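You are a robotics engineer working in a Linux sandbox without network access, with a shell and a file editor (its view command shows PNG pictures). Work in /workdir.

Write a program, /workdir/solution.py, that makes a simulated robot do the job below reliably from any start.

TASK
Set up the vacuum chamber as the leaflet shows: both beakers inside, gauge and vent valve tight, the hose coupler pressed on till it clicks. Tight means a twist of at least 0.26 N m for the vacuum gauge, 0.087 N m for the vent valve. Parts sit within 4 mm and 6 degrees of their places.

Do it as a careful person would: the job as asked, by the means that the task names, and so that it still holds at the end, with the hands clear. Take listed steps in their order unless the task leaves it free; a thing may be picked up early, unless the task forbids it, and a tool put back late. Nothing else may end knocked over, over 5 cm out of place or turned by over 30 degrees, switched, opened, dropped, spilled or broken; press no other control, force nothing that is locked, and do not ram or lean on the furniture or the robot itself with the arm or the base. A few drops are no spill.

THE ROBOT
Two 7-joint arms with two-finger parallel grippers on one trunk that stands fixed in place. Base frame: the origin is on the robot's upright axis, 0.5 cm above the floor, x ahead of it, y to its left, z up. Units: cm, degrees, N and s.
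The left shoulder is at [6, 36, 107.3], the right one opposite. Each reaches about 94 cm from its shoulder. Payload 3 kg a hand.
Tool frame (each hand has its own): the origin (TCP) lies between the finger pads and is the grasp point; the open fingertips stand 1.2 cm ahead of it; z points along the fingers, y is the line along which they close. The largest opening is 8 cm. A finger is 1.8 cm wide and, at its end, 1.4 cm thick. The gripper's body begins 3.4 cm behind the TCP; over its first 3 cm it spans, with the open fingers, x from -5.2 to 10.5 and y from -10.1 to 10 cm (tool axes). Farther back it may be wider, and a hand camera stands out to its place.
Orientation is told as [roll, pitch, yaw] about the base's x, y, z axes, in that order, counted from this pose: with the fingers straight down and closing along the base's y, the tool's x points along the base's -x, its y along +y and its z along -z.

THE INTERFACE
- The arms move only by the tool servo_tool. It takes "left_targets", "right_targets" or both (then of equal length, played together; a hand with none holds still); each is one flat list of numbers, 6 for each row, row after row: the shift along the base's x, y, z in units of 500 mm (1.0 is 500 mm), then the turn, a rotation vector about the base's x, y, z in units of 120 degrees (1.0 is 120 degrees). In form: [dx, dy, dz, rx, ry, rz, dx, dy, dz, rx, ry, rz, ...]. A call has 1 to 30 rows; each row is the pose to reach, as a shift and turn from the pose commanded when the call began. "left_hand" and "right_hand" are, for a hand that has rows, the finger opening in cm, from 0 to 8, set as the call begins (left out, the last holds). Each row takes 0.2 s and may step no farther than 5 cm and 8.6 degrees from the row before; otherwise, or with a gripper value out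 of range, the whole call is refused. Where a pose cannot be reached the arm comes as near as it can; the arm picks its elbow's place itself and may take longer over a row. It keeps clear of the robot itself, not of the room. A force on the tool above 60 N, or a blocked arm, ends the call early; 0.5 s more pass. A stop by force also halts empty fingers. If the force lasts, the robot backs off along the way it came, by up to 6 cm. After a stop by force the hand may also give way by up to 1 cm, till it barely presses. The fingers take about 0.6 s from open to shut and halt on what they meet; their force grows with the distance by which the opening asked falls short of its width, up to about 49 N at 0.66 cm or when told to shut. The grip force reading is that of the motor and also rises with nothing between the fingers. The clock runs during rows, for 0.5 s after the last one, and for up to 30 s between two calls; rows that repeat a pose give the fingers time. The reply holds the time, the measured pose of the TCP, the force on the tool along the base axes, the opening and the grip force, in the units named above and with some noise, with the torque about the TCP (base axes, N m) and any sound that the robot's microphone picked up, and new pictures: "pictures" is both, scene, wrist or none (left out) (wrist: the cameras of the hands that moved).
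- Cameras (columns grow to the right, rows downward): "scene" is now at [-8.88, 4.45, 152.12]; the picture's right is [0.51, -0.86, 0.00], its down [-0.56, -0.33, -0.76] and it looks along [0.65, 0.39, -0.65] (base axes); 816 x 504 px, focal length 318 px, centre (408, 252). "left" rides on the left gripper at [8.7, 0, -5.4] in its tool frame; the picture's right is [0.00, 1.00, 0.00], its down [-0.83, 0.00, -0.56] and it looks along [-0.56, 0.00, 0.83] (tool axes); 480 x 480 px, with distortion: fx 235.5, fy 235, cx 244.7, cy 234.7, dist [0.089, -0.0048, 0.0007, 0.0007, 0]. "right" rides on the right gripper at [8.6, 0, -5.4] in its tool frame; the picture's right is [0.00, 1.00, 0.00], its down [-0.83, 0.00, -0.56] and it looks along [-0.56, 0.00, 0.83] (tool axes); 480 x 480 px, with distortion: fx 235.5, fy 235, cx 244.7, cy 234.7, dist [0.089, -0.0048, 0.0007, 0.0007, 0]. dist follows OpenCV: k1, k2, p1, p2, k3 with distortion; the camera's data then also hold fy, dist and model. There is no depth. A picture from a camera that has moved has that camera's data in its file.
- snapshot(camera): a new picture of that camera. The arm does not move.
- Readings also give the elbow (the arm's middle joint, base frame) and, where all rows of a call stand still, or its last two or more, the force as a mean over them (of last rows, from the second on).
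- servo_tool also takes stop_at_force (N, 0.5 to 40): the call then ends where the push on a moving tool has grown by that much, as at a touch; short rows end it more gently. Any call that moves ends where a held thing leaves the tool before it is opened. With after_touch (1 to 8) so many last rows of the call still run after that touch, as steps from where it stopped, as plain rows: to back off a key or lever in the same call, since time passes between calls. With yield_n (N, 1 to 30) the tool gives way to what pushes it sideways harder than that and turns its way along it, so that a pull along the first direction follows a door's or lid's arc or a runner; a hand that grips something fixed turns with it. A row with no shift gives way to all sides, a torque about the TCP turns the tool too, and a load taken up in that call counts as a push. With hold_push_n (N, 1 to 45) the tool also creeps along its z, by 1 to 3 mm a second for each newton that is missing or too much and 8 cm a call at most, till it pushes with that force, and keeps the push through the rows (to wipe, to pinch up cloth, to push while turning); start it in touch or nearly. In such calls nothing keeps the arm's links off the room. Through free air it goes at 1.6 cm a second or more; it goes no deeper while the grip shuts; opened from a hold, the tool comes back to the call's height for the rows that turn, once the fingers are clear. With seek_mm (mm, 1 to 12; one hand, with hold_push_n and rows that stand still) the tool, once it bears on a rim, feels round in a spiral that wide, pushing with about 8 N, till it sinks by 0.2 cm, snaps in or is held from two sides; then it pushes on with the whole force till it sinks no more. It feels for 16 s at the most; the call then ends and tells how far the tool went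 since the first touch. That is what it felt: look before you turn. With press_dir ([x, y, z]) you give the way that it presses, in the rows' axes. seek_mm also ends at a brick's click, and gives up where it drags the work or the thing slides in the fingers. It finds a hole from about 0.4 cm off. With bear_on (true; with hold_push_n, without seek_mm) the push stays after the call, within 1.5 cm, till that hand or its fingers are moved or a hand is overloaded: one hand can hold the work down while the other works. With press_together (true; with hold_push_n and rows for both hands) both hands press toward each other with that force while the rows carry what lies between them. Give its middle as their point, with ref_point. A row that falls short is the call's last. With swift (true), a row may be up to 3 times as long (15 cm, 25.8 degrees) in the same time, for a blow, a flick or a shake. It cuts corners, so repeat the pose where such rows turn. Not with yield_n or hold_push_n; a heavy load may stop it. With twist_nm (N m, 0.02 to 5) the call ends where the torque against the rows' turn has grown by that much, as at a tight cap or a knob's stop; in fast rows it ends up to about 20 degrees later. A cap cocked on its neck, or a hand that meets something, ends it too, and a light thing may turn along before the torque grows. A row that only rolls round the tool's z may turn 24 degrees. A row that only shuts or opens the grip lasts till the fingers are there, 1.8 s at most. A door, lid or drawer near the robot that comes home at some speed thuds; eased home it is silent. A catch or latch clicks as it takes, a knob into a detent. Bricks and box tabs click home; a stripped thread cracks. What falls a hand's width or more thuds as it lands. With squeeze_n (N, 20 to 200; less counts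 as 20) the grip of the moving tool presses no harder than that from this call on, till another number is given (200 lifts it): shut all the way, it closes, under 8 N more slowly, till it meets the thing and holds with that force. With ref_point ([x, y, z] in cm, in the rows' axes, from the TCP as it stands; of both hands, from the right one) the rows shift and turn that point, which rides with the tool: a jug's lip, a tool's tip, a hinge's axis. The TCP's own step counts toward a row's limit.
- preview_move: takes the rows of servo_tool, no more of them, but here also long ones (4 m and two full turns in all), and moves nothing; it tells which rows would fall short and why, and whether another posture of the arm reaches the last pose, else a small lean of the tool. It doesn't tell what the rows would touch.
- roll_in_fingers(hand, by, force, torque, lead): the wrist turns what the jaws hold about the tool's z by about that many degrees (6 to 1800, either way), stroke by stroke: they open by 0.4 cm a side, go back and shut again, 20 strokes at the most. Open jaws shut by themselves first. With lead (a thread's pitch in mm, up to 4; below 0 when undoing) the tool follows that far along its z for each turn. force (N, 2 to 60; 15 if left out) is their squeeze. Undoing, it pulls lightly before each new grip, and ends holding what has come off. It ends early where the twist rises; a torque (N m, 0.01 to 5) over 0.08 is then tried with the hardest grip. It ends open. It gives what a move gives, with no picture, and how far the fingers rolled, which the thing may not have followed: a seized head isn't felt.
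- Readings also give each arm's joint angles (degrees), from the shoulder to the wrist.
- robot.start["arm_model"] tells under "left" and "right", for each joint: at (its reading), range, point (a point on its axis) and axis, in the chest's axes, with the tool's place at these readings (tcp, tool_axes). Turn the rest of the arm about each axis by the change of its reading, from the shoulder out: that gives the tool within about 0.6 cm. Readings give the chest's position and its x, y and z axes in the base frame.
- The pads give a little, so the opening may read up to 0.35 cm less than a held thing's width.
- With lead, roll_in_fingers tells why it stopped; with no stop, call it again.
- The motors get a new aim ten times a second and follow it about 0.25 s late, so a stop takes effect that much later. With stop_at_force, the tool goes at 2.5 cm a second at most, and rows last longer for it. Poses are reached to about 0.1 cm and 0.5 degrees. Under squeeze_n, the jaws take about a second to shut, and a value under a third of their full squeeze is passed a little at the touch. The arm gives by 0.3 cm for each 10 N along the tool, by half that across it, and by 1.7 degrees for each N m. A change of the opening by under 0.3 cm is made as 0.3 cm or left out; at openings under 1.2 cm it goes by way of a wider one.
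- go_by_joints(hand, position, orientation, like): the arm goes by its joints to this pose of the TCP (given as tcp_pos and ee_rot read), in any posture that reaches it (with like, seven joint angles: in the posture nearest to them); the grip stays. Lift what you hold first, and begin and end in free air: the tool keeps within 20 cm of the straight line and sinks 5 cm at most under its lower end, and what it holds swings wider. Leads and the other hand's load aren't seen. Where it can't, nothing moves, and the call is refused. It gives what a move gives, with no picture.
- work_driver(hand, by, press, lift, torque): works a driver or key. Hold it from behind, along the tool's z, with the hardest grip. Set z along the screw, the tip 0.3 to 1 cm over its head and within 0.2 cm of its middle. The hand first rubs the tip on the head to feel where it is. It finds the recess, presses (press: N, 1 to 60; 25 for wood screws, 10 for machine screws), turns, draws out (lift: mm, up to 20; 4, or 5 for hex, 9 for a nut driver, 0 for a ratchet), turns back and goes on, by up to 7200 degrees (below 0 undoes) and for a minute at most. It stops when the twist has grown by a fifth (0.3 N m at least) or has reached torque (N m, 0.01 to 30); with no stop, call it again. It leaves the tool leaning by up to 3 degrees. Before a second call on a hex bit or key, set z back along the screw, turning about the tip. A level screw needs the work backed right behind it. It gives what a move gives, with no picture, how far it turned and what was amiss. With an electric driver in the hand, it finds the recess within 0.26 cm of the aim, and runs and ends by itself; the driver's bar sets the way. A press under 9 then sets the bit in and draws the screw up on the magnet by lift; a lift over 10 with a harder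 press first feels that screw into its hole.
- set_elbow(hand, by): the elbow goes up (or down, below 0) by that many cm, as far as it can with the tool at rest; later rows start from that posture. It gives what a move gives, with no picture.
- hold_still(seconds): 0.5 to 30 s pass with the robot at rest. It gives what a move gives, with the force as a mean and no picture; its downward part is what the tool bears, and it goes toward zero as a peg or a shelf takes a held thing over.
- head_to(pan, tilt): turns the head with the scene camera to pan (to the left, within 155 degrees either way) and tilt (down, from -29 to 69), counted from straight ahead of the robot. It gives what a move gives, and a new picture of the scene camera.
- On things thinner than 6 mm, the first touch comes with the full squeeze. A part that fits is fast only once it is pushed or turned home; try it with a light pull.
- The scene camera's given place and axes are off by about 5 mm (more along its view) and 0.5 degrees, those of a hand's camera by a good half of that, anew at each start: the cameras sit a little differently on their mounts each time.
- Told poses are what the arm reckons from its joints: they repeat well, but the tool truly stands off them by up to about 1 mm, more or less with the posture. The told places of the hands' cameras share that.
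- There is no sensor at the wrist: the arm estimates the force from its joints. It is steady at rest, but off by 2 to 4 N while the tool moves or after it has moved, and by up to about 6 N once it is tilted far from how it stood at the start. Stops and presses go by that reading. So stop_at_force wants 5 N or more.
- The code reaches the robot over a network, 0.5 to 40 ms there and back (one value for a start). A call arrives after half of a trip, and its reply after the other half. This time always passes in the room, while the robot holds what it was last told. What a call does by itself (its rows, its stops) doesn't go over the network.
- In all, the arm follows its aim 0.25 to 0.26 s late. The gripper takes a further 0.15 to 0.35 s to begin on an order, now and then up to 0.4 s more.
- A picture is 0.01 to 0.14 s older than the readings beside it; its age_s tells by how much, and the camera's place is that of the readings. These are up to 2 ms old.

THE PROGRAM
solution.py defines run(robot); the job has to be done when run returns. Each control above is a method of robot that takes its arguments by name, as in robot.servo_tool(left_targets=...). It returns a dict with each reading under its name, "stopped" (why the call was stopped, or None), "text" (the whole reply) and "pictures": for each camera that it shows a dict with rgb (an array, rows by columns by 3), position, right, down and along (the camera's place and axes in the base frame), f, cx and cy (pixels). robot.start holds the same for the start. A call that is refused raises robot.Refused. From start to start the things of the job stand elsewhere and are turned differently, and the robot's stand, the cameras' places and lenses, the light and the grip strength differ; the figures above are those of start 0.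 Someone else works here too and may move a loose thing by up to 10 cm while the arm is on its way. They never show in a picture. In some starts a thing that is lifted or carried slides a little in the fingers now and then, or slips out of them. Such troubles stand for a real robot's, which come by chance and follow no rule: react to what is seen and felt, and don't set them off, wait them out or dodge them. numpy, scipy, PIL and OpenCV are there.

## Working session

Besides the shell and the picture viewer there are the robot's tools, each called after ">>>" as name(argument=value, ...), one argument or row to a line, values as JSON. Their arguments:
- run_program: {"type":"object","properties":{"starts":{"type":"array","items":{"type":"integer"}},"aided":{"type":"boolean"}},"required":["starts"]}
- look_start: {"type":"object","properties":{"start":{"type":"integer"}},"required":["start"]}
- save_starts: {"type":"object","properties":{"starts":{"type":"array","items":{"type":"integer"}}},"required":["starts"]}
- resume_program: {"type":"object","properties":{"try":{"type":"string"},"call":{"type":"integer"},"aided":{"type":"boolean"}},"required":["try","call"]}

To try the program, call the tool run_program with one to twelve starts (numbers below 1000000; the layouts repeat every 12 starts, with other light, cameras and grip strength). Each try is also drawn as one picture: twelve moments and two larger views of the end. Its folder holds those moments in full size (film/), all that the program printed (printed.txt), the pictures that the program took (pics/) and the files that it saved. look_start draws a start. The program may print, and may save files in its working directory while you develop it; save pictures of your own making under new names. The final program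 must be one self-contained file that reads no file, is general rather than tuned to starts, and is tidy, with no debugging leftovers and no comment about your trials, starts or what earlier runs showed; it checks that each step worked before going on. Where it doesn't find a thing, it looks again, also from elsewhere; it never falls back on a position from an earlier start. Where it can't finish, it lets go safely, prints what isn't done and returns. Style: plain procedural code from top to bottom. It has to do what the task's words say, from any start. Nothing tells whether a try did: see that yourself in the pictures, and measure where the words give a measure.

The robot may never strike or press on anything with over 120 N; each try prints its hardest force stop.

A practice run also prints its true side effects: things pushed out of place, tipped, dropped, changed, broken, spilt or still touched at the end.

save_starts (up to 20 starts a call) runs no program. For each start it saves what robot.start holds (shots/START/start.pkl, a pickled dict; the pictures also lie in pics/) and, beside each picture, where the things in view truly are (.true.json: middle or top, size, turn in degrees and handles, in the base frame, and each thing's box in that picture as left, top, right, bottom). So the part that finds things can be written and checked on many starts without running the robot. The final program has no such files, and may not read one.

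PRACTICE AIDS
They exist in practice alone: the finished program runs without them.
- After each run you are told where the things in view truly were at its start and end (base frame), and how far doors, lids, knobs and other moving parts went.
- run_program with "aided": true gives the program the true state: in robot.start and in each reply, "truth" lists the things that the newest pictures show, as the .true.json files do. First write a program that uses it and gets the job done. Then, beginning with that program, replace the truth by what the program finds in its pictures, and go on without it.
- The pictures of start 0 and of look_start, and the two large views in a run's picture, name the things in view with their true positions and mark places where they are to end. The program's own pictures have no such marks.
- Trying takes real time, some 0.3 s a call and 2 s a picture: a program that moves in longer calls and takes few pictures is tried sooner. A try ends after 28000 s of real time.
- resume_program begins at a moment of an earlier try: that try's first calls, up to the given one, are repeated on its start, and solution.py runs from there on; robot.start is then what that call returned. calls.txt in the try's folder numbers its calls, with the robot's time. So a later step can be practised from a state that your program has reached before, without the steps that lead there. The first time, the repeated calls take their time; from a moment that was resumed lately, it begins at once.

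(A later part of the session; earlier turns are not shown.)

```bash
cd /workdir/dev; ./lg 019 61 151 212 165 | grep -E "refit|seated"
```

```text
 157 366 refit -> True v[45, 46] gasket c[67.06 13.41 84.25] y15 t4.1 m92 | err [-0.04 0.01 -0.05] y-73.0 t4
 157 366 seated -> False [array([-0.04, -0.01, 0.44])]
 161 374 refit -> True v[47, 48] gasket c[67.05 13.38 84.26] y15 t4.1 m92 | err [-0.05 -0.02 -0.04] y-73.0 t4
 161 374 seated -> False [array([-0.05, -0.04, 0.45])]
 164 381 refit -> True v[47, 48, 49] gasket c[67.04 13.4 84.25] y16 t4.0 m89 | err [-0.06 -0. -0.05] y-73.0 t4
 169 391 refit -> True v[50] pot c[66.65 13.29 78.75] y0 t0.0 m83 | err [-0.05 -0.01 0.05] y-78.0 t0
 172 395 refit -> True v[50, 51] pot c[66.6 13.3 78.76] y0 t0.1 m63 | err [-0.1 -0. 0.06] y-78.0 t0
 183 414 refit -> True v[52, 53] gasket c[66.56 13.21 83.76] y14 t0.7 m94 | err [-0.04 -0.09 -0.04] y-72.0 t0
 183 414 seated -> True [array([-0.05, -0.08, -0.06])]
 188 428 refit -> True v[54, 55] lid c[70.35 -8.52 76.51] y-83 t0.2 m89 | err [0.05 -0.02 0.01] y-83.0 t0
 188 428 seated -> False [array([3.78, -21.73, -10.45])]
 191 434 refit -> True v[54, 55, 56] lid c[70.32 -8.5 76.51] y-83 t0.2 m87 | err [0.02 -0. 0.01] y-83.0 t0
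 196 446 refit -> True v[57] gasket c[66.63 13.26 83.75] y16 t0.6 m72 | err [0.03 -0.04 -0.05] y-72.0 t0
 199 450 refit -> True v[57, 58] gasket c[66.61 13.26 83.75] y16 t0.4 m82 | err [0.01 -0.04 -0.05] y-72.0 t0
 210 468 refit -> True v[59, 60] lid c[66.22 13.18 86.92] y-85 t0.6 m91 | err [0.02 -0.02 -0.08] y-85.0 t0
 210 468 seated -> False [array([-0.41, -0.06, -0.03])]
```

>>> run_program(
  starts=[62,63,64,65,66,67,68,69,70,71,53,55],
  aided=true,
)

```text
start 62: the program ran to its end; ended at 1507 s after 670 calls; force stops 0; side effects: none; picture: runs/020_start62/film.png
truly, at the start (base frame, cm): vacuum pot middle [86.8, 5.8, 79.6], turned -93.0 degrees; cup carrier middle [61.1, 15.4, 78.9], turned -173.0 degrees; silicone beaker middle [78.5, 22.0, 78.4], turned -22.0 degrees; silicone beaker middle [69.7, 35.7, 78.4], turned 14.0 degrees; rim gasket middle [65.7, 50.4, 75.2], turned 99.0 degrees; chamber lid middle [70.1, -10.8, 77.4], turned -79.0 degrees; vacuum gauge middle [66.0, -28.0, 75.5], turned 12.0 degrees; vent valve middle [79.0, -47.4, 75.9], turned 80.0 degrees; hose coupler middle [78.1, -36.4, 78.4], turned -71.0 degrees; fittings holder middle [75.7, -30.1, 76.2], turned -73.0 degrees
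truly, at the end (base frame, cm): vacuum pot middle [66.1, 9.8, 79.6], turned -97.0 degrees; cup carrier middle [66.1, 9.8, 79.4], turned 88.0 degrees; silicone beaker middle [66.2, 14.4, 79.4], turned 8.0 degrees; silicone beaker middle [66.0, 5.2, 79.4], turned -109.0 degrees; rim gasket middle [66.0, 9.9, 84.7], turned 101.0 degrees; chamber lid middle [65.9, 9.8, 87.9], turned -93.0 degrees; vacuum gauge middle [65.9, 9.8, 91.3], turned -32.0 degrees; vent valve middle [66.2, 15.8, 90.1], turned 149.0 degrees; hose coupler middle [66.2, 4.0, 91.1], turned -73.0 degrees
Trying again: the pot has moved
Trying again: the second beaker slipped out of the fingers
Trying again: the second beaker slipped out of the fingers
Trying again: the lid slipped out of the fingers
The chamber is set up.
cpu 76 s, real 1624 s, 136 pictures

start 63: the program ran to its end; ended at 1194 s after 530 calls; force stops 0; side effects: none; picture: runs/020_start63/film.png
truly, at the start (base frame, cm): vacuum pot middle [85.7, 3.6, 78.5], turned -84.0 degrees; cup carrier middle [63.2, 20.4, 77.8], turned 90.0 degrees; silicone beaker middle [85.2, 38.6, 77.3], turned 4.0 degrees; silicone beaker middle [81.5, 21.6, 77.3], turned -98.0 degrees; rim gasket middle [57.1, 45.8, 74.1], turned 85.0 degrees; chamber lid middle [67.0, -8.8, 76.3], turned -81.0 degrees; vacuum gauge middle [64.8, -26.6, 74.4], turned 158.0 degrees; vent valve middle [69.7, -44.4, 74.8], turned -66.0 degrees; hose coupler middle [74.8, -38.5, 77.3], turned -77.0 degrees; fittings holder middle [72.7, -32.0, 75.1], turned -77.0 degrees
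truly, at the end (base frame, cm): vacuum pot middle [64.3, 12.5, 78.5], turned -85.0 degrees; cup carrier middle [64.3, 12.3, 78.3], turned 88.0 degrees; silicone beaker middle [64.3, 7.7, 78.3], turned -73.0 degrees; silicone beaker middle [64.7, 16.9, 78.3], turned -73.0 degrees; rim gasket middle [64.2, 12.5, 83.6], turned 83.0 degrees; chamber lid middle [64.0, 12.6, 86.8], turned -97.0 degrees; vacuum gauge middle [64.0, 12.6, 90.3], turned -34.0 degrees; vent valve middle [64.8, 18.6, 89.0], turned 82.0 degrees; hose coupler middle [63.9, 6.6, 90.0], turned -93.0 degrees
The chamber is set up.
cpu 59 s, real 1371 s, 96 pictures

start 64: the program ran to its end; ended at 1158 s after 515 calls; force stops 0; side effects: none; picture: runs/020_start64/film.png
truly, at the start (base frame, cm): vacuum pot middle [83.3, 18.9, 79.5], turned -173.0 degrees; cup carrier middle [63.6, 21.4, 78.7], turned -85.0 degrees; silicone beaker middle [69.9, 7.7, 78.2], turned 150.0 degrees; silicone beaker middle [82.5, 36.1, 78.2], turned 42.0 degrees; rim gasket middle [62.8, 46.3, 75.0], turned -79.0 degrees; chamber lid middle [72.2, -8.7, 77.2], turned -80.0 degrees; vacuum gauge middle [61.8, -34.9, 75.3], turned 113.0 degrees; vent valve middle [68.1, -44.6, 75.7], turned -169.0 degrees; hose coupler middle [68.7, -38.9, 78.2], turned -86.0 degrees; fittings holder middle [67.7, -32.1, 76.0], turned -86.0 degrees
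truly, at the end (base frame, cm): vacuum pot middle [64.4, 20.7, 79.5], turned -177.0 degrees; cup carrier middle [64.5, 20.7, 79.2], turned -94.0 degrees; silicone beaker middle [64.3, 16.2, 79.2], turned 133.0 degrees; silicone beaker middle [64.7, 25.2, 79.2], turned -4.0 degrees; rim gasket middle [64.5, 20.8, 84.5], turned -77.0 degrees; chamber lid middle [64.6, 20.7, 87.7], turned -92.0 degrees; vacuum gauge middle [64.6, 20.7, 91.2], turned 73.0 degrees; vent valve middle [64.7, 26.7, 89.9], turned 79.0 degrees; hose coupler middle [64.9, 15.1, 90.9], turned -57.0 degrees
The chamber is set up.
cpu 65 s, real 1435 s, 91 pictures

start 65: the program ran to its end; ended at 1132 s after 506 calls; force stops 0; side effects: none; picture: runs/020_start65/film.png
truly, at the start (base frame, cm): vacuum pot middle [86.5, 2.0, 79.3], turned -77.0 degrees; cup carrier middle [65.3, 15.0, 78.6], turned -97.0 degrees; silicone beaker middle [60.4, 28.9, 78.1], turned -101.0 degrees; silicone beaker middle [82.1, 18.1, 78.1], turned 33.0 degrees; rim gasket middle [60.8, 45.4, 74.9], turned 76.0 degrees; chamber lid middle [65.4, -11.2, 77.1], turned -92.0 degrees; vacuum gauge middle [54.5, -24.5, 75.2], turned 148.0 degrees; vent valve middle [57.6, -45.6, 75.6], turned 16.0 degrees; hose coupler middle [66.0, -41.8, 78.1], turned -96.0 degrees; fittings holder middle [66.2, -35.0, 75.9], turned -96.0 degrees
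truly, at the end (base frame, cm): vacuum pot middle [65.2, 10.0, 79.3], turned -84.0 degrees; cup carrier middle [65.4, 9.9, 79.1], turned 80.0 degrees; silicone beaker middle [64.7, 5.4, 79.1], turned -87.0 degrees; silicone beaker middle [66.3, 14.3, 79.1], turned 62.0 degrees; rim gasket middle [65.1, 10.0, 84.4], turned 75.0 degrees; chamber lid middle [65.0, 10.1, 87.6], turned -102.0 degrees; vacuum gauge middle [65.0, 10.1, 91.1], turned -153.0 degrees; vent valve middle [66.2, 16.0, 89.8], turned 64.0 degrees; hose coupler middle [64.4, 4.0, 90.8], turned -114.0 degrees
The chamber is set up.
cpu 62 s, real 1313 s, 92 pictures

start 66: the program ran to its end; ended at 1235 s after 557 calls; force stops 0; side effects: none; picture: runs/020_start66/film.png
truly, at the start (base frame, cm): vacuum pot middle [86.4, -1.4, 79.3], turned -98.0 degrees; cup carrier middle [65.8, 22.8, 78.5], turned -100.0 degrees; silicone beaker middle [71.6, 4.9, 78.1], turned 20.0 degrees; silicone beaker middle [84.7, 18.3, 78.1], turned 56.0 degrees; rim gasket middle [72.3, 44.4, 74.8], turned 1.0 degrees; chamber lid middle [64.8, -10.6, 77.0], turned -88.0 degrees; vacuum gauge middle [62.1, -36.8, 75.1], turned -157.0 degrees; vent valve middle [55.9, -29.5, 75.5], turned -126.0 degrees; hose coupler middle [67.7, -42.6, 78.0], turned -89.0 degrees; fittings holder middle [66.9, -35.8, 75.8], turned -88.0 degrees
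truly, at the end (base frame, cm): vacuum pot middle [66.7, 10.0, 79.3], turned -121.0 degrees; cup carrier middle [66.8, 10.0, 79.0], turned -95.0 degrees; silicone beaker middle [66.5, 5.4, 79.1], turned 27.0 degrees; silicone beaker middle [67.3, 14.6, 79.1], turned 94.0 degrees; rim gasket middle [66.7, 10.1, 84.3], turned -1.0 degrees; chamber lid middle [66.7, 10.3, 87.5], turned -98.0 degrees; vacuum gauge middle [66.7, 10.3, 91.0], turned -34.0 degrees; vent valve middle [67.5, 16.2, 89.8], turned 150.0 degrees; hose coupler middle [66.4, 4.3, 90.8], turned -91.0 degrees
Trying again: the second beaker slipped out of the fingers
The chamber is set up.
cpu 66 s, real 1517 s, 101 pictures

start 67: the program ran to its end; ended at 1003 s after 449 calls; force stops 0; side effects: none; picture: runs/020_start67/film.png
truly, at the start (base frame, cm): vacuum pot middle [84.3, 12.5, 79.6], turned 1.0 degrees; cup carrier middle [62.2, 13.6, 78.8], turned 163.0 degrees; silicone beaker middle [82.9, 27.7, 78.3], turned -54.0 degrees; silicone beaker middle [81.4, 48.7, 78.3], turned -37.0 degrees; rim gasket middle [62.5, 40.2, 75.1], turned -77.0 degrees; chamber lid middle [67.0, -13.6, 77.3], turned -84.0 degrees; vacuum gauge middle [71.3, -47.6, 75.4], turned -154.0 degrees; vent valve middle [63.1, -32.9, 75.8], turned 66.0 degrees; hose coupler middle [71.8, -39.8, 78.3], turned -89.0 degrees
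truly, at the end (base frame, cm): vacuum pot middle [66.3, 8.2, 79.6], turned 10.0 degrees; cup carrier middle [66.6, 8.1, 79.3], turned 83.0 degrees; silicone beaker middle [66.0, 3.5, 79.3], turned -100.0 degrees; silicone beaker middle [67.3, 12.6, 79.3], turned -36.0 degrees; rim gasket middle [66.4, 8.3, 84.6], turned -76.0 degrees; chamber lid middle [66.4, 8.2, 87.8], turned -98.0 degrees; vacuum gauge middle [70.0, -51.5, 75.4], turned 1.0 degrees; vent valve middle [63.1, -32.9, 75.8], turned 66.0 degrees; hose coupler middle [71.8, -39.8, 78.3], turned -89.0 degrees
Stopped: it did not come right. Not done: gauge, valve, coupler
cpu 74 s, real 951 s, 103 pictures

start 68: the program ran to its end; ended at 1195 s after 526 calls; force stops 0; side effects: none; picture: runs/020_start68/film.png
truly, at the start (base frame, cm): vacuum pot middle [85.1, 28.2, 78.5], turned 14.0 degrees; cup carrier middle [63.6, 29.9, 77.8], turned -96.0 degrees; silicone beaker middle [89.3, 46.3, 77.3], turned -96.0 degrees; silicone beaker middle [81.4, 49.7, 77.3], turned -174.0 degrees; rim gasket middle [64.3, 55.9, 74.1], turned 109.0 degrees; chamber lid middle [75.0, 2.5, 76.3], turned -84.0 degrees; vacuum gauge middle [58.1, -22.6, 74.4], turned 4.0 degrees; vent valve middle [60.2, -14.1, 74.8], turned 29.0 degrees; hose coupler middle [70.9, -27.4, 77.3], turned -88.0 degrees; fittings holder middle [70.1, -20.6, 75.1], turned -88.0 degrees
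truly, at the end (base frame, cm): vacuum pot middle [65.1, 21.3, 78.5], turned 15.0 degrees; cup carrier middle [65.4, 21.4, 78.3], turned -92.0 degrees; silicone beaker middle [65.5, 25.9, 78.3], turned 173.0 degrees; silicone beaker middle [65.2, 16.7, 78.3], turned 139.0 degrees; rim gasket middle [65.1, 21.4, 83.6], turned 107.0 degrees; chamber lid middle [65.1, 21.5, 86.8], turned -92.0 degrees; vacuum gauge middle [65.1, 21.5, 90.3], turned 179.0 degrees; vent valve middle [65.3, 27.5, 89.0], turned 93.0 degrees; hose coupler middle [65.4, 15.3, 90.0], turned -117.0 degrees
The chamber is set up.
cpu 62 s, real 1423 s, 93 pictures

start 69: the program ran to its end; ended at 1176 s after 535 calls; force stops 0; side effects: none; picture: runs/020_start69/film.png
truly, at the start (base frame, cm): vacuum pot middle [84.6, -2.1, 78.3], turned -87.0 degrees; cup carrier middle [64.8, 15.4, 77.6], turned -98.0 degrees; silicone beaker middle [62.3, 1.0, 77.1], turned 105.0 degrees; silicone beaker middle [81.7, 14.1, 77.1], turned 118.0 degrees; rim gasket middle [79.9, 36.5, 73.9], turned 97.0 degrees; chamber lid middle [61.6, -17.1, 76.1], turned -94.0 degrees; vacuum gauge middle [53.4, -32.2, 74.2], turned -14.0 degrees; vent valve middle [61.7, -54.4, 74.6], turned 85.0 degrees; hose coupler middle [59.7, -47.6, 77.1], turned -100.0 degrees; fittings holder middle [60.3, -40.8, 74.9], turned -100.0 degrees
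truly, at the end (base frame, cm): vacuum pot middle [68.1, 6.0, 78.3], turned -85.0 degrees; cup carrier middle [68.3, 5.8, 78.1], turned -89.0 degrees; silicone beaker middle [68.5, 1.3, 78.1], turned 179.0 degrees; silicone beaker middle [68.4, 10.3, 78.1], turned 146.0 degrees; rim gasket middle [68.1, 5.9, 83.4], turned 97.0 degrees; chamber lid middle [68.0, 5.9, 86.6], turned -89.0 degrees; vacuum gauge middle [68.0, 5.9, 90.0], turned -31.0 degrees; vent valve middle [67.8, 11.9, 88.8], turned 135.0 degrees; hose coupler middle [68.7, -0.4, 89.8], turned -116.0 degrees; fittings holder middle [60.3, -40.8, 74.9], turned -100.0 degrees
The chamber is set up.
cpu 59 s, real 1407 s, 97 pictures

start 70: the program ran to its end; ended at 1192 s after 533 calls; force stops 0; side effects: none; picture: runs/020_start70/film.png
truly, at the start (base frame, cm): vacuum pot middle [79.3, 33.1, 79.7], turned -49.0 degrees; cup carrier middle [54.9, 41.7, 79.0], turned -74.0 degrees; silicone beaker middle [68.0, 49.1, 78.5], turned -55.0 degrees; silicone beaker middle [81.3, 50.6, 78.5], turned -15.0 degrees; rim gasket middle [55.2, 69.8, 75.3], turned 62.0 degrees; chamber lid middle [62.7, 8.5, 77.5], turned -77.0 degrees; vacuum gauge middle [81.1, 15.3, 75.6], turned -159.0 degrees; vent valve middle [73.3, -21.1, 76.0], turned 172.0 degrees; hose coupler middle [71.3, -16.4, 78.5], turned -78.0 degrees; fittings holder middle [69.3, -9.9, 76.3], turned -78.0 degrees
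truly, at the end (base frame, cm): vacuum pot middle [59.1, 29.2, 79.7], turned -49.0 degrees; cup carrier middle [59.3, 29.2, 79.5], turned -90.0 degrees; silicone beaker middle [59.5, 33.9, 79.5], turned -53.0 degrees; silicone beaker middle [59.5, 24.7, 79.5], turned -12.0 degrees; rim gasket middle [59.1, 29.2, 84.8], turned 62.0 degrees; chamber lid middle [58.9, 29.2, 88.0], turned -92.0 degrees; vacuum gauge middle [58.9, 29.2, 91.5], turned 29.0 degrees; vent valve middle [59.1, 35.2, 90.2], turned 98.0 degrees; hose coupler middle [59.3, 23.5, 91.2], turned -61.0 degrees
Trying again: the carrier has moved
The chamber is set up.
cpu 64 s, real 1459 s, 96 pictures

start 71: the program ran to its end; ended at 1411 s after 651 calls; force stops 0; side effects: none; picture: runs/020_start71/film.png
truly, at the start (base frame, cm): vacuum pot middle [85.6, 8.5, 80.0], turned 179.0 degrees; cup carrier middle [60.6, 22.8, 79.3], turned 80.0 degrees; silicone beaker middle [84.0, 55.3, 78.8], turned -88.0 degrees; silicone beaker middle [83.6, 26.3, 78.8], turned -115.0 degrees; rim gasket middle [61.4, 53.7, 75.6], turned 115.0 degrees; chamber lid middle [64.4, -2.5, 77.8], turned -86.0 degrees; vacuum gauge middle [75.2, -41.3, 75.9], turned -124.0 degrees; vent valve middle [58.5, -29.0, 76.3], turned -48.0 degrees; hose coupler middle [68.5, -37.1, 78.8], turned -82.0 degrees; fittings holder middle [67.0, -30.4, 76.6], turned -82.0 degrees
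truly, at the end (base frame, cm): vacuum pot middle [72.3, 14.7, 80.0], turned 158.0 degrees; cup carrier middle [72.3, 14.7, 79.8], turned 73.0 degrees; silicone beaker middle [71.1, 10.1, 79.8], turned 164.0 degrees; silicone beaker middle [73.8, 19.0, 79.8], turned -89.0 degrees; rim gasket middle [72.2, 14.7, 85.1], turned 108.0 degrees; chamber lid middle [72.1, 14.7, 88.3], turned -126.0 degrees; vacuum gauge middle [72.1, 14.7, 91.7], turned 68.0 degrees; vent valve middle [75.6, 19.6, 90.5], turned -89.0 degrees; hose coupler middle [69.2, 9.8, 91.5], turned -97.0 degrees
Trying again: the pot met something
Trying again: the valve has moved
The chamber is set up.
cpu 60 s, real 1747 s, 126 pictures

start 53: the program ran to its end; ended at 1181 s after 521 calls; force stops 0; side effects: none; picture: runs/020_start53/film.png
truly, at the start (base frame, cm): vacuum pot middle [86.5, 2.0, 79.3], turned -77.0 degrees; cup carrier middle [65.3, 15.0, 78.6], turned -97.0 degrees; silicone beaker middle [60.4, 28.9, 78.1], turned -101.0 degrees; silicone beaker middle [82.1, 18.1, 78.1], turned 33.0 degrees; rim gasket middle [60.8, 45.4, 74.9], turned 76.0 degrees; chamber lid middle [65.4, -11.2, 77.1], turned -92.0 degrees; vacuum gauge middle [54.5, -24.5, 75.2], turned 148.0 degrees; vent valve middle [57.6, -45.6, 75.6], turned 16.0 degrees; hose coupler middle [66.0, -41.8, 78.1], turned -96.0 degrees; fittings holder middle [66.2, -35.0, 75.9], turned -96.0 degrees; vacuum hose middle [92.2, -33.6, 75.4]
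truly, at the end (base frame, cm): vacuum pot middle [65.6, 9.6, 79.3], turned -88.0 degrees; cup carrier middle [65.6, 9.4, 79.1], turned 78.0 degrees; silicone beaker middle [64.7, 4.9, 79.1], turned -83.0 degrees; silicone beaker middle [66.7, 13.8, 79.1], turned 63.0 degrees; rim gasket middle [65.6, 9.5, 84.4], turned 76.0 degrees; chamber lid middle [65.8, 9.5, 87.6], turned -105.0 degrees; vacuum gauge middle [65.8, 9.5, 91.1], turned -154.0 degrees; vent valve middle [67.3, 15.3, 89.8], turned 62.0 degrees; hose coupler middle [64.8, 3.4, 90.8], turned -114.0 degrees
Trying again: the second beaker slipped out of the fingers
The chamber is set up.
cpu 71 s, real 1536 s, 95 pictures

start 55: the program ran to its end; ended at 996 s after 442 calls; force stops 0; side effects: none; picture: runs/020_start55/film.png
truly, at the start (base frame, cm): vacuum pot middle [84.3, 12.4, 79.6], turned 1.0 degrees; cup carrier middle [62.2, 13.6, 78.8], turned 163.0 degrees; silicone beaker middle [82.9, 27.6, 78.3], turned -54.0 degrees; silicone beaker middle [81.4, 48.7, 78.3], turned -37.0 degrees; rim gasket middle [62.6, 40.1, 75.1], turned -77.0 degrees; chamber lid middle [67.0, -13.6, 77.3], turned -84.0 degrees; vacuum gauge middle [71.3, -47.6, 75.4], turned -154.0 degrees; vent valve middle [63.1, -32.9, 75.8], turned 66.0 degrees; hose coupler middle [71.8, -39.8, 78.3], turned -89.0 degrees; fittings holder middle [71.1, -33.0, 76.1], turned -89.0 degrees
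truly, at the end (base frame, cm): vacuum pot middle [66.1, 8.4, 79.6], turned 6.0 degrees; cup carrier middle [66.3, 8.3, 79.3], turned 84.0 degrees; silicone beaker middle [66.7, 12.7, 79.3], turned -11.0 degrees; silicone beaker middle [65.7, 3.8, 79.3], turned -67.0 degrees; rim gasket middle [66.1, 8.4, 84.6], turned -76.0 degrees; chamber lid middle [66.1, 8.4, 87.8], turned -97.0 degrees; vacuum gauge middle [70.0, -51.5, 75.4], turned 1.0 degrees; vent valve middle [63.1, -32.9, 75.8], turned 66.0 degrees; hose coupler middle [71.8, -39.8, 78.3], turned -89.0 degrees
Stopped: it did not come right. Not done: gauge, valve, coupler
cpu 72 s, real 960 s, 99 pictures
```

```bash
cd /workdir/dev; ./lg 020 67 | grep -E "first_in|PREVIEW" | tail -42 | head -22 | cut -c1-200; echo; ./lg 020 71 | grep -E "RAISED|twist_tight|turn_fitting|refit -> True v\[[0-9]+, [0-9]+\] (lid|carrier)|first_in" | sed 's/ c\[[^]]*\]//' | cut -c1-150 | grep -v "False by 99"
```

```text
 106 255 first_in_reach -> left first beaker w5.1 o7.3 [81.4 48.73 81.54] yaw -105 lean 11 => [67.21 12.66 82.47] yaw -104 lean 11 cost 1.4/3.6 of 12
 132 316 first_in_reach -> left second beaker w5.1 o7.3 [82.87 27.69 81.55] yaw -45 lean 11 => [66.05 3.55 82.44] yaw -89 lean 12 cost 1.4/3.8 of 12
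 158 374 first_in_reach -> left gasket w1.5 o3.7 [69.92 44.47 75.78] yaw -59 lean 0 => [73.73 12.43 85.28] yaw -59 lean 0 cost 0.7/1.4 of 12
 185 433 first_in_reach -> right lid w2.4 o4.6 [66.97 -13.55 77.54] yaw 95 lean 0 => [66.36 8.28 87.96] yaw 82 lean 0 cost 0.6/0.9 of 7
 211 483 first_in_reach -> None of 0
 211 483 first_in_reach -> right gauge w5.0 o7.2 [70.8 -46.56 76.05] yaw -63 lean 19 => [70. -52.55 76.05] yaw 89 lean 20 cost 1.6/5.4 of 12
 232 540 PREVIEW right hand would fall short: row 8, 9 (row 8: joint 7 at its end (1 is at the shoulder); short by 6.1 cm and 126.0 degrees; anothe
 232 540 PREVIEW right hand would fall short: row 8, 9 (row 8: joint 7 at its end (1 is at the shoulder); short by 6.1 cm and 124.0 degrees; anothe
 232 540 first_in_reach -> None of 2
 232 540 first_in_reach -> right gauge w5.0 o7.2 [70.07 -52.58 75.81] yaw 89 lean 0 => [70. -52.55 75.81] yaw 89 lean 0 cost 0.7/4.1 of 12
 252 592 PREVIEW right hand would fall short: row 8, 9 (row 8: joint 7 at its end (1 is at the shoulder); short by 6.1 cm and 126.0 degrees; anothe
 252 592 PREVIEW right hand would fall short: row 8, 9 (row 8: joint 7 at its end (1 is at the shoulder); short by 6.1 cm and 124.0 degrees; anothe
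 252 592 first_in_reach -> None of 2
 252 592 first_in_reach -> right gauge w5.0 o7.2 [69.97 -52.53 75.81] yaw 89 lean 0 => [70. -52.55 75.81] yaw 89 lean 0 cost 0.7/4.1 of 12
 272 643 PREVIEW right hand would fall short: row 8, 9 (row 8: joint 7 at its end (1 is at the shoulder); short by 6.1 cm and 126.0 degrees; anothe
 272 643 PREVIEW right hand would fall short: row 8, 9 (row 8: joint 7 at its end (1 is at the shoulder); short by 6.0 cm and 124.0 degrees; anothe
 272 643 first_in_reach -> None of 2
 272 643 first_in_reach -> right gauge w5.0 o7.2 [69.98 -52.64 75.81] yaw 90 lean 0 => [70. -52.55 75.81] yaw 90 lean 0 cost 0.7/4.1 of 12
 293 695 PREVIEW right hand would fall short: row 8, 9 (row 8: joint 7 at its end (1 is at the shoulder); short by 6.1 cm and 126.0 degrees; anothe
 293 695 PREVIEW right hand would fall short: row 8, 9 (row 8: joint 7 at its end (1 is at the shoulder); short by 6.1 cm and 124.0 degrees; anothe
 293 695 first_in_reach -> None of 2
 293 695 first_in_reach -> right gauge w5.0 o7.2 [70. -52.56 75.81] yaw 89 lean 0 => [70. -52.55 75.81] yaw 89 lean 0 cost 0.7/4.1 of 12

 37 108 first_in_reach -> left pot w0.5 o2.7 [77.5 10.81 83.89] yaw -105 lean 0 => [68.86 16.23 83.89] yaw -105 lean 0 cost 0.7/8.6 of 12
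 54 144 refit -> True v[19, 20] carrier y80 t0.1 m92 | err [0.05 0.07 0.14] y80.0 t0
 54 144 first_in_reach -> left carrier w1.8 o4.0 [60.65 22.86 83.24] yaw -39 lean 0 => [76.94 13.18 83.74] yaw -29 lean 0 cost 0.6/1.1 of 12
 77 189 refit -> True v[24, 25] carrier y90 t0.3 m92 | err [0.06 0.08 0.01] y91.0 t0
 81 200 first_in_reach -> left first beaker w5.2 o7.4 [83.99 55.41 82.11] yaw 0 lean 11 => [77.05 8.59 83.] yaw -89 lean 11 cost 1.7/4.6 of 12
 93 227 refit -> True v[29, 30] carrier y90 t0.1 m86 | err [0.13 0.06 0.04] y91.0 t0
 104 249 refit -> True v[31, 32] carrier y90 t0.1 m88 | err [0.08 0.1 0.05] y91.0 t0
 108 258 first_in_reach -> left second beaker w5.2 o7.4 [83.66 26.34 82.11] yaw -135 lean 0 => [76.95 17.81 83.06] yaw -89 lean 0 cost 2.4/4.3 of 12
 119 281 refit -> True v[36, 37] carrier y90 t0.2 m89 | err [0.09 0.01 0.05] y91.0 t0
 130 303 refit -> True v[38, 39] carrier y91 t0.2 m78 | err [0.05 0.09 0.05] y91.0 t0
 134 310 first_in_reach -> left pot w0.5 o2.7 [68.78 10.97 83.94] yaw -74 lean 0 => [56.86 16.8 83.94] yaw -74 lean 0 cost 0.7/4.6 of 12
 140 327 slide_pot RAISED the pot met something
 140 327 pot_near RAISED the pot met something
 140 327 place_part RAISED the pot met something
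 146 341 first_in_reach -> left gasket w1.5 o3.7 [67.43 59.86 76.35] yaw -44 lean 0 => [77.72 21.14 85.91] yaw -45 lean 0 cost 0.7/1.4 of 12
 181 414 refit -> True v[54, 55] lid y-85 t0.1 m86 | err [-0.06 0.01 0.07] y-85.0 t0
 181 414 first_in_reach -> right lid w2.4 o4.6 [64.24 -2.59 78.07] yaw 94 lean 21 => [71.63 13.97 88.56] yaw 91 lean 21 cost 2.2/3.5 of 3
 209 464 refit -> True v[61, 62] lid y-88 t3.5 m92 | err [0.01 0.02 -0.05] y-88.0 t4
 214 477 refit -> True v[63, 64] lid y-88 t3.7 m90 | err [0.05 0.06 0.07] y-88.0 t4
 214 477 first_in_reach -> left lid w2.4 o4.6 [71.96 14.58 89.07] yaw -88 lean 0 => [71.73 14.29 88.93] yaw -88 lean 3 cost 0.7/0.9 of 8
 240 520 refit -> True v[68, 69] lid y-83 t3.7 m90 | err [0. 0.07 0.12] y-84.0 t4
 244 527 refit -> True v[70, 71] lid y-83 t3.8 m88 | err [0. 0.07 0.08] y-84.0 t4
 244 527 first_in_reach -> left lid w2.4 o4.6 [71.91 14.58 89.08] yaw -83 lean 0 => [71.93 14.28 89.02] yaw -88 lean 3 cost 0.7/0.9 of 8
 266 565 refit -> True v[75, 76] lid y-100 t3.6 m88 | err [0.06 0.09 0.12] y-100.0 t3
 270 572 refit -> True v[77, 78] lid y-100 t3.3 m91 | err [0.08 0.06 -0.] y-100.0 t3
 270 572 first_in_reach -> left lid w2.4 o4.6 [71.99 14.27 89.] yaw -100 lean 0 => [71.92 14.19 89.06] yaw -88 lean 3 cost 0.7/0.9 of 8
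 292 610 refit -> True v[82, 83] lid y-104 t0.1 m88 | err [0.06 0.06 0.04] y-104.0 t0
 297 622 first_in_reach -> None of 0
 297 622 first_in_reach -> right gauge w5.0 o7.2 [74.19 -40.58 76.34] yaw 100 lean 0 => [65.73 -9.53 76.35] yaw 75 lean 0 cost 3.3/6.0 of 12
 318 675 first_in_reach -> right gauge w5.0 o7.2 [65.71 -9.61 76.63] yaw 119 lean 45 => [71.13 14.06 93.39] yaw 0 lean 45 cost 1.7/2.8 of 2
 331 709 refit -> True v[91, 92] lid y-104 t0.2 m84 | err [0.01 0.07 -0.02] y-104.0 t0
 342 728 refit -> True v[93, 94] lid y-104 t0.2 m85 | err [-0.02 0.05 -0.02] y-104.0 t0
 347 741 refit -> True v[95, 96] lid y-104 t0.2 m86 | err [0.08 0.1 -0.01] y-104.0 t0
 353 753 turn_fitting -> False by 65 to 65
 362 776 turn_fitting -> False by 179 to 245
 371 799 turn_fitting -> False by 180 to 425
 380 823 turn_fitting -> False by 180 to 605
 389 851 turn_fitting -> False by 179 to 785
 404 899 turn_fitting -> False by 179 to 965
 414 924 twist_tight -> False
 421 940 twist_tight -> True
 421 940 turn_fitting -> True by 120 to 1085
 428 954 refit -> True v[97, 98] lid y-107 t0.2 m52 | err [-0.18 0.15 -0.01] y-109.0 t0
 433 965 first_in_reach -> None of 0
 433 965 first_in_reach -> right valve w3.0 o5.2 [57.4 -27.76 76.6] yaw -47 lean 19 => [61.57 -2.74 76.6] yaw 59 lean 20 cost 1.4/5.3 of 12
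 455 1028 first_in_reach -> left valve w3.0 o5.2 [61.87 -2.76 76.67] yaw -120 lean 34 => [74.19 20.73 92.45] yaw -105 lean 54 cost 1.3/2.0 of 3
 458 1040 take RAISED the valve has moved
 458 1040 place_part RAISED the valve has moved
 469 1062 first_in_reach -> left valve w3.0 o5.2 [67.21 -2.51 76.66] yaw -172 lean 45 => [74.18 20.72 92.45] yaw -105 lean 44 cost 3.2/3.9 of 3
 482 1096 refit -> True v[111, 112] lid y-109 t0.3 m79 | err [0.03 0.12 0.02] y-109.0 t0
 493 1119 refit -> True v[113, 114] lid y-109 t0.3 m88 | err [0.08 0.08 0.02] y-110.0 t0
 497 1126 refit -> True v[115, 116] lid y-109 t0.3 m80 | err [0.07 0.09 0.02] y-110.0 t0
 505 1142 turn_fitting -> False by 100 to 100
 594 1327 twist_tight -> True
 594 1327 turn_fitting -> True by 93 to 1091
 601 1341 refit -> True v[117, 118] lid y-126 t0.3 m80 | err [-0.01 0.03 0.03] y-126.0 t0
 606 1352 first_in_reach -> right coupler w2.1 o4.3 [67.86 -37.05 80.3] yaw 27 lean 0 => [68.55 9.88 92.91] yaw 13 lean 0 cost 0.8/2.9 of 12
 617 1380 refit -> True v[122, 123] lid y-125 t0.2 m75 | err [-0.1 0.03 0.02] y-126.0 t0
 633 1407 refit -> True v[124, 125] lid y-126 t0.2 m69 | err [-0.06 0.04 0.02] y-126.0 t0
```

```bash
cd /workdir/dev; ./tr 020 71 137 141; ./lg 020 71 165 292 | grep -E "touch_down|insert|measure_load|refit.*gasket|seated" | sed 's/ c\[[^]]*\]//' | cut -c1-140 | head -50; ./tr 020 71 500 515 140;  ./tr 020 71 580 596 140
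```

```text
137 317.8 l n2 {pictures:wrist} p[68.83,10.95,88.49] r[0.2,0.1,-74.9] F[-0.3,-1.0,1.4] T[0.04,-0.06,0.29] g2.75  J[10,35,12,97,-10,48,-47]
138 320.8 l n12 {stop_at_force:10} p[68.76,10.99,83.89] r[0.0,-0.3,-74.9] F[0.1,-0.3,2.8] T[0.14,0.11,0.04] g2.75  J[10,39,12,97,-11,43,-46]
139 323.3 l n8 {squeeze_n:200,left_hand:0.0} p[68.81,11.0,83.9] r[0.2,-0.3,-75.6] F[-1.5,0.3,1.8] T[0.01,-0.19,-0.4] g0.45  J[10,39,12,97,-11,43,-47]
140 326.7 l n20 {stop_at_force:30} p[63.43,13.45,83.94] r[0.2,-0.8,-78.6] F[-9.7,4.3,4.0] T[0.55,0.02,-0.67] g0.54 row 14  J[7,31,13,112,-11,36,-50]
141 329.1 l n5 {left_hand:1.64} p[63.43,13.45,83.93] r[0.3,-0.8,-78.6] F[-0.2,-1.4,1.2] T[0.3,-0.01,0.13] g1.63  J[7,31,13,112,-11,36,-50]
 165 381 measure_load -> v51 hold [-0.2 -8.49 1.49] [-90.25 -155.7 -0.28] gasket y12 t0.7 m75 | err [0.15 -0.03 0.11] y112.0 t1
 170 389 touch_down -> -0.08 off [0.05 -0.02] F [0.2 0.2 4.3] 
 170 389 insert -> True off [0.05 -0.02 -0.08] gasket y14 t0.2 m75 | err [0.13 0.05 0.06] y115.0 t0
 176 400 refit -> True v[52, 53] gasket y14 t0.6 m94 | err [0.03 0.07 0.06] y115.0 t0
 176 400 seated -> True [array([-0.05, 0.01, -0.09])]
 181 414 seated -> False [array([-7.39, -16.55, -10.49])]
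 189 432 measure_load -> v57 hold [1.25 0.04 2.97] [176.21 -0.08 -34.17] lid y-88 t0.1 m52 | err [-0.02 -0.04 0.04] y-88.0 t0
 189 432 refit -> True v[57] gasket y15 t0.6 m50 | err [-0.44 -0.29 -0.44] y116.0 t4
 192 436 measure_load -> v58 hold [1.25 0.04 2.97] [176.2 -0.06 -34.13] lid y-88 t0.1 m48 | err [0.03 -0.01 -0.] y-88.0 t0
 192 436 refit -> False v[57, 58] gasket y15 t0.6 m50 | err [-0.44 -0.29 -0.44] y116.0 t4
 196 442 refit -> True v[59, 60] gasket y15 t3.5 m92 | err [-0.07 -0.02 -0.07] y116.0 t4
 203 452 touch_down -> 0.06 off [0.09 -0.] F [-2.8 1.1 3.1] 
 203 452 insert -> True off [0.09 -0. 0.06] lid y-88 t3.8 m48 | err [0.01 -0.03 -0.02] y-88.0 t4
 209 464 seated -> False [array([0.1 , 0.06, 0.03])]
 214 477 seated -> False [array([0.15, 0.09, 0.15])]
 222 493 measure_load -> v66 hold [-0.28 -0.06 3.04] [-0.32 176.7 1.98] lid y-90 t0.4 m81 | err [0.03 -0.03 0.19] y-91.0 t0
 222 493 refit -> True v[66] gasket y19 t3.6 m68 | err [0.13 -0.17 -0.07] y116.0 t4
 225 497 measure_load -> v67 hold [-0.28 -0.03 3.05] [-0.33 176.71 1.95] lid y-86 t0.6 m83 | err [0.06 -0.04 0.18] y-86.0 t1
 225 497 refit -> True v[66, 67] gasket y19 t3.6 m74 | err [0.13 -0.03 0.02] y116.0 t4
 230 504 touch_down -> 0.31 off [-0.01 0.02] F [-1.8 2.2 6.2] 
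 234 509 touch_down -> 0.19 off [-0. -0.07] F [0. 0.6 3.3] 
 234 509 insert -> True off [-0.03 0.13 0.19] lid y-84 t1.3 m83 | err [0.05 -0.05 0.2] y-84.0 t3
 240 520 seated -> False [array([-0.12, 0.12, 0.11])]
 244 527 seated -> False [array([-0.13, 0.12, 0.07])]
 252 543 measure_load -> v73 hold [-0.28 -0.07 3.18] [-0.4 176.73 3.14] lid y-90 t0.7 m84 | err [0.04 -0.06 0.16] y-91.0 t1
 252 543 refit -> True v[73] gasket y8 t3.6 m73 | err [0.13 -0.06 0.02] y116.0 t4
 255 547 measure_load -> v74 hold [-0.3 -0.07 3.2] [-0.61 176.77 2.86] lid y-101 t0.6 m87 | err [0.11 -0.1 0.13] y-101.0 t1
 255 547 refit -> True v[73, 74] gasket y7 t3.6 m83 | err [0.12 -0.02 0.06] y116.0 t4
 260 554 touch_down -> 0.15 off [-0.03 0.03] F [-1.2 1.8 5.4] 
 260 554 insert -> True off [-0.03 0.03 0.15] lid y-100 t1.1 m87 | err [0.15 -0.06 0.11] y-100.0 t3
 266 565 seated -> False [array([-0.12, -0.01, 0.06])]
 270 572 seated -> False [array([-0.09, -0.02, -0.06])]
 278 587 measure_load -> v80 hold [-0.13 -0.13 3.01] [-0.92 177.41 3.3] lid y-91 t1.0 m55 | err [0.01 0.06 0.16] y-91.0 t3
 278 587 refit -> True v[80] gasket y-8 t3.5 m72 | err [0.05 0.02 0.06] y117.0 t3
 281 590 measure_load -> v81 hold [-0.13 -0.11 3.] [-0.94 177.41 3.31] lid y-107 t0.4 m74 | err [0.06 0.04 0.21] y-107.0 t2
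 281 590 refit -> True v[80, 81] gasket y-8 t3.4 m82 | err [0.06 -0.01 0.04] y117.0 t3
 286 598 touch_down -> -0.13 off [-0.06 -0.03] F [0.5 -0.5 2.1] 
 286 598 insert -> True off [-0.06 -0.03 -0.13] lid y-105 t0.5 m74 | err [0.11 -0.05 0.22] y-104.0 t2
 292 610 seated -> True [array([-0.21, -0.04, -0.51])]
500 1132.0 l n11 {stop_at_force:10} p[74.63,20.17,92.96] r[0.0,-0.1,-59.9] F[-0.8,0.0,2.3] T[0.09,-0.02,0.19] g3.81  J[-4,37,21,87,-15,57,-3
501 1134.3 l n8 {squeeze_n:200,left_hand:0.0} p[74.63,20.19,93.07] r[0.1,-0.1,-59.9] F[-0.4,0.8,4.1] T[0.06,-0.04,0.05] g2.82  J[-4,37,21,87
502 1135.2 l n2  p[74.64,20.18,93.07] r[0.0,-0.1,-59.9] F[-6.0,2.9,9.1] T[0.07,-0.01,0.07] g2.82  J[-4,37,21,87,-15,57,-38]
503 1140.6 l n20 {twist_nm:0.35} p[74.56,20.28,93.02] r[-0.2,0.0,-154.8] F[-6.9,3.7,8.4] T[0.24,0.04,0.07] g2.82  J[-15,41,36,87,-27,60,-126
504 1141.4 l n1  p[74.56,20.28,93.02] r[-0.2,0.0,-154.8] F[-6.5,3.6,8.3] T[0.22,0.05,0.07] g2.82  J[-15,41,36,87,-27,60,-126]
505 1142.3 l n2 {twist_nm:0.35} p[74.56,20.28,93.01] r[-0.2,-0.1,-159.9] F[-6.3,4.6,8.6] T[0.14,0.06,0.28] g2.82  J[-16,42,37,87,-28,60,-131
506 1143.0 l n1  p[74.61,20.21,93.01] r[-0.3,0.0,-159.9] F[-3.4,2.3,1.8] T[-0.07,-0.04,0.22] g2.82  J[-16,42,37,86,-28,60,-131]
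507 1145.4 l n5 {left_hand:3.8} p[74.61,20.21,93.01] r[-0.2,0.0,-159.9] F[-0.4,0.3,1.0] T[-0.09,-0.02,0.21] g3.81  J[-16,42,37,86,-28,60,-13
508 1148.7 l n14  p[74.74,20.1,92.99] r[-0.1,-0.3,-59.6] F[-0.3,0.2,1.4] T[-0.08,-0.03,0.04] g3.81  J[-3,37,20,87,-13,57,-38]
509 1151.2 l n8 {squeeze_n:200,left_hand:0.0} p[74.74,20.1,92.99] r[-0.1,-0.3,-59.7] F[0.2,0.3,1.3] T[-0.08,-0.01,0.05] g2.85  J[-3,37,20,87
510 1152.1 l n2  p[74.79,20.1,93.0] r[-0.2,-0.2,-59.7] F[-4.3,3.4,6.6] T[-0.19,0.11,0.05] g2.85  J[-2,37,19,87,-14,57,-39]
511 1156.7 l n20 {twist_nm:0.35} p[74.78,20.1,92.96] r[-0.2,-0.1,-154.7] F[-2.8,1.4,7.2] T[0.23,0.02,0.09] g2.85  J[-14,41,35,86,-26,60,-127
512 1157.4 l n1  p[74.78,20.1,92.96] r[-0.2,-0.1,-154.7] F[-3.0,1.9,7.4] T[0.21,0.01,0.09] g2.85  J[-14,41,35,86,-26,60,-127]
513 1158.3 l n2 {twist_nm:0.35} p[74.78,20.11,92.96] r[-0.2,-0.1,-159.7] F[-2.5,1.2,6.1] T[0.21,0.18,0.16] g2.85  J[-14,42,36,86,-27,60,-132
514 1159.0 l n1  p[74.79,20.1,92.96] r[-0.3,-0.1,-159.7] F[-1.7,1.6,1.2] T[0.07,0.04,0.09] g2.85  J[-14,42,36,86,-27,60,-132]
515 1161.0 l n5 {left_hand:3.8} p[74.81,20.0,92.97] r[-0.2,-0.1,-159.7] F[-0.1,0.2,1.1] T[-0.02,0.17,0.1] g3.84  J[-14,42,36,86,-27,60,-132]
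580 1297.3 l n2  p[75.42,19.66,92.78] r[-0.3,-0.1,-159.6] F[-5.7,6.6,6.4] T[-0.06,-0.11,0.08] g2.82  J[-11,42,32,84,-24,60,-133]
581 1299.4 l n5 {left_hand:3.8} p[75.41,19.67,92.78] r[-0.2,-0.1,-159.7] F[-0.7,1.3,2.0] T[-0.03,-0.04,0.09] g3.81  J[-11,42,32,84,-24,60,-1
582 1302.7 l n14  p[75.49,19.63,92.75] r[0.2,-0.4,-59.6] F[1.3,2.1,1.1] T[0.1,-0.02,-0.01] g3.78  J[1,38,15,85,-10,57,-40]
583 1305.3 l n8 {squeeze_n:200,left_hand:0.0} p[75.51,19.53,92.78] r[0.1,-0.5,-59.5] F[-1.2,3.0,2.5] T[-0.05,-0.01,0.12] g2.85  J[1,38,15,85
584 1306.2 l n2  p[75.51,19.53,92.78] r[0.1,-0.5,-59.5] F[-5.3,3.9,12.1] T[-0.01,0.14,0.12] g2.85  J[1,38,15,85,-10,57,-40]
585 1312.5 l n29 {twist_nm:0.35} p[75.55,19.52,92.77] r[0.0,-0.2,-101.5] F[-6.0,5.5,11.6] T[-0.2,0.12,0.06] g2.85  J[-3,40,22,84,-16,58,-79]
586 1313.2 l n1  p[75.55,19.52,92.77] r[0.0,-0.2,-101.5] F[-5.8,5.4,11.5] T[-0.2,0.11,0.06] g2.85  J[-3,40,22,84,-16,58,-79]
587 1319.8 l n28 {twist_nm:0.35} p[75.52,19.56,92.75] r[-0.1,-0.1,-143.3] F[-4.1,5.9,11.5] T[-0.06,0.05,0.13] g2.85  J[-9,41,29,84,-22,60,-1
588 1320.5 l n1  p[75.52,19.56,92.75] r[-0.1,-0.1,-143.3] F[-4.2,6.1,11.5] T[-0.07,0.05,0.12] g2.85  J[-9,41,29,84,-22,60,-118]
589 1322.5 l n11 {twist_nm:0.35} p[75.64,19.38,92.74] r[0.0,0.0,-151.4] F[0.2,1.9,1.9] T[-0.17,0.09,0.07] g2.85 row 7 ( J[-9,42,30,83,-23,60
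590 1323.6 l n3  p[75.56,19.44,92.74] r[0.0,0.1,-151.3] F[4.6,-0.4,8.5] T[0.0,0.42,0.22] g2.85  J[-9,42,30,84,-23,60,-125]
591 1324.5 l n2  p[75.51,19.44,92.74] r[0.0,0.2,-152.4] F[0.7,-2.4,9.0] T[0.14,0.17,0.32] g2.85  J[-9,42,30,84,-23,59,-126]
592 1325.2 l n1  p[75.51,19.44,92.74] r[0.0,0.2,-152.5] F[-0.9,-1.1,9.7] T[0.03,0.17,0.1] g2.85  J[-9,42,30,84,-23,59,-126]
593 1326.2 l n2  p[75.53,19.45,92.74] r[-0.1,0.3,-153.2] F[-1.3,-2.4,10.1] T[0.1,0.12,0.48] g2.85  J[-10,42,30,84,-23,59,-127]
594 1326.9 l n1  p[75.53,19.45,92.74] r[-0.1,0.3,-153.2] F[1.4,-0.8,9.7] T[0.11,0.18,-0.02] g2.85  J[-10,42,30,84,-23,59,-127]
595 1327.9 l n2  p[75.52,19.48,92.74] r[-0.1,0.3,-153.1] F[-1.2,-0.8,3.8] T[0.05,-0.03,0.04] g2.85  J[-10,42,30,84,-23,59,-127]
596 1330.2 l n5 {left_hand:3.8} p[75.5,19.58,92.67] r[-0.1,0.3,-153.1] F[-1.4,-0.1,1.9] T[-0.02,-0.22,0.07] g3.87  J[-10,42,30,84,-23,59,-12
```

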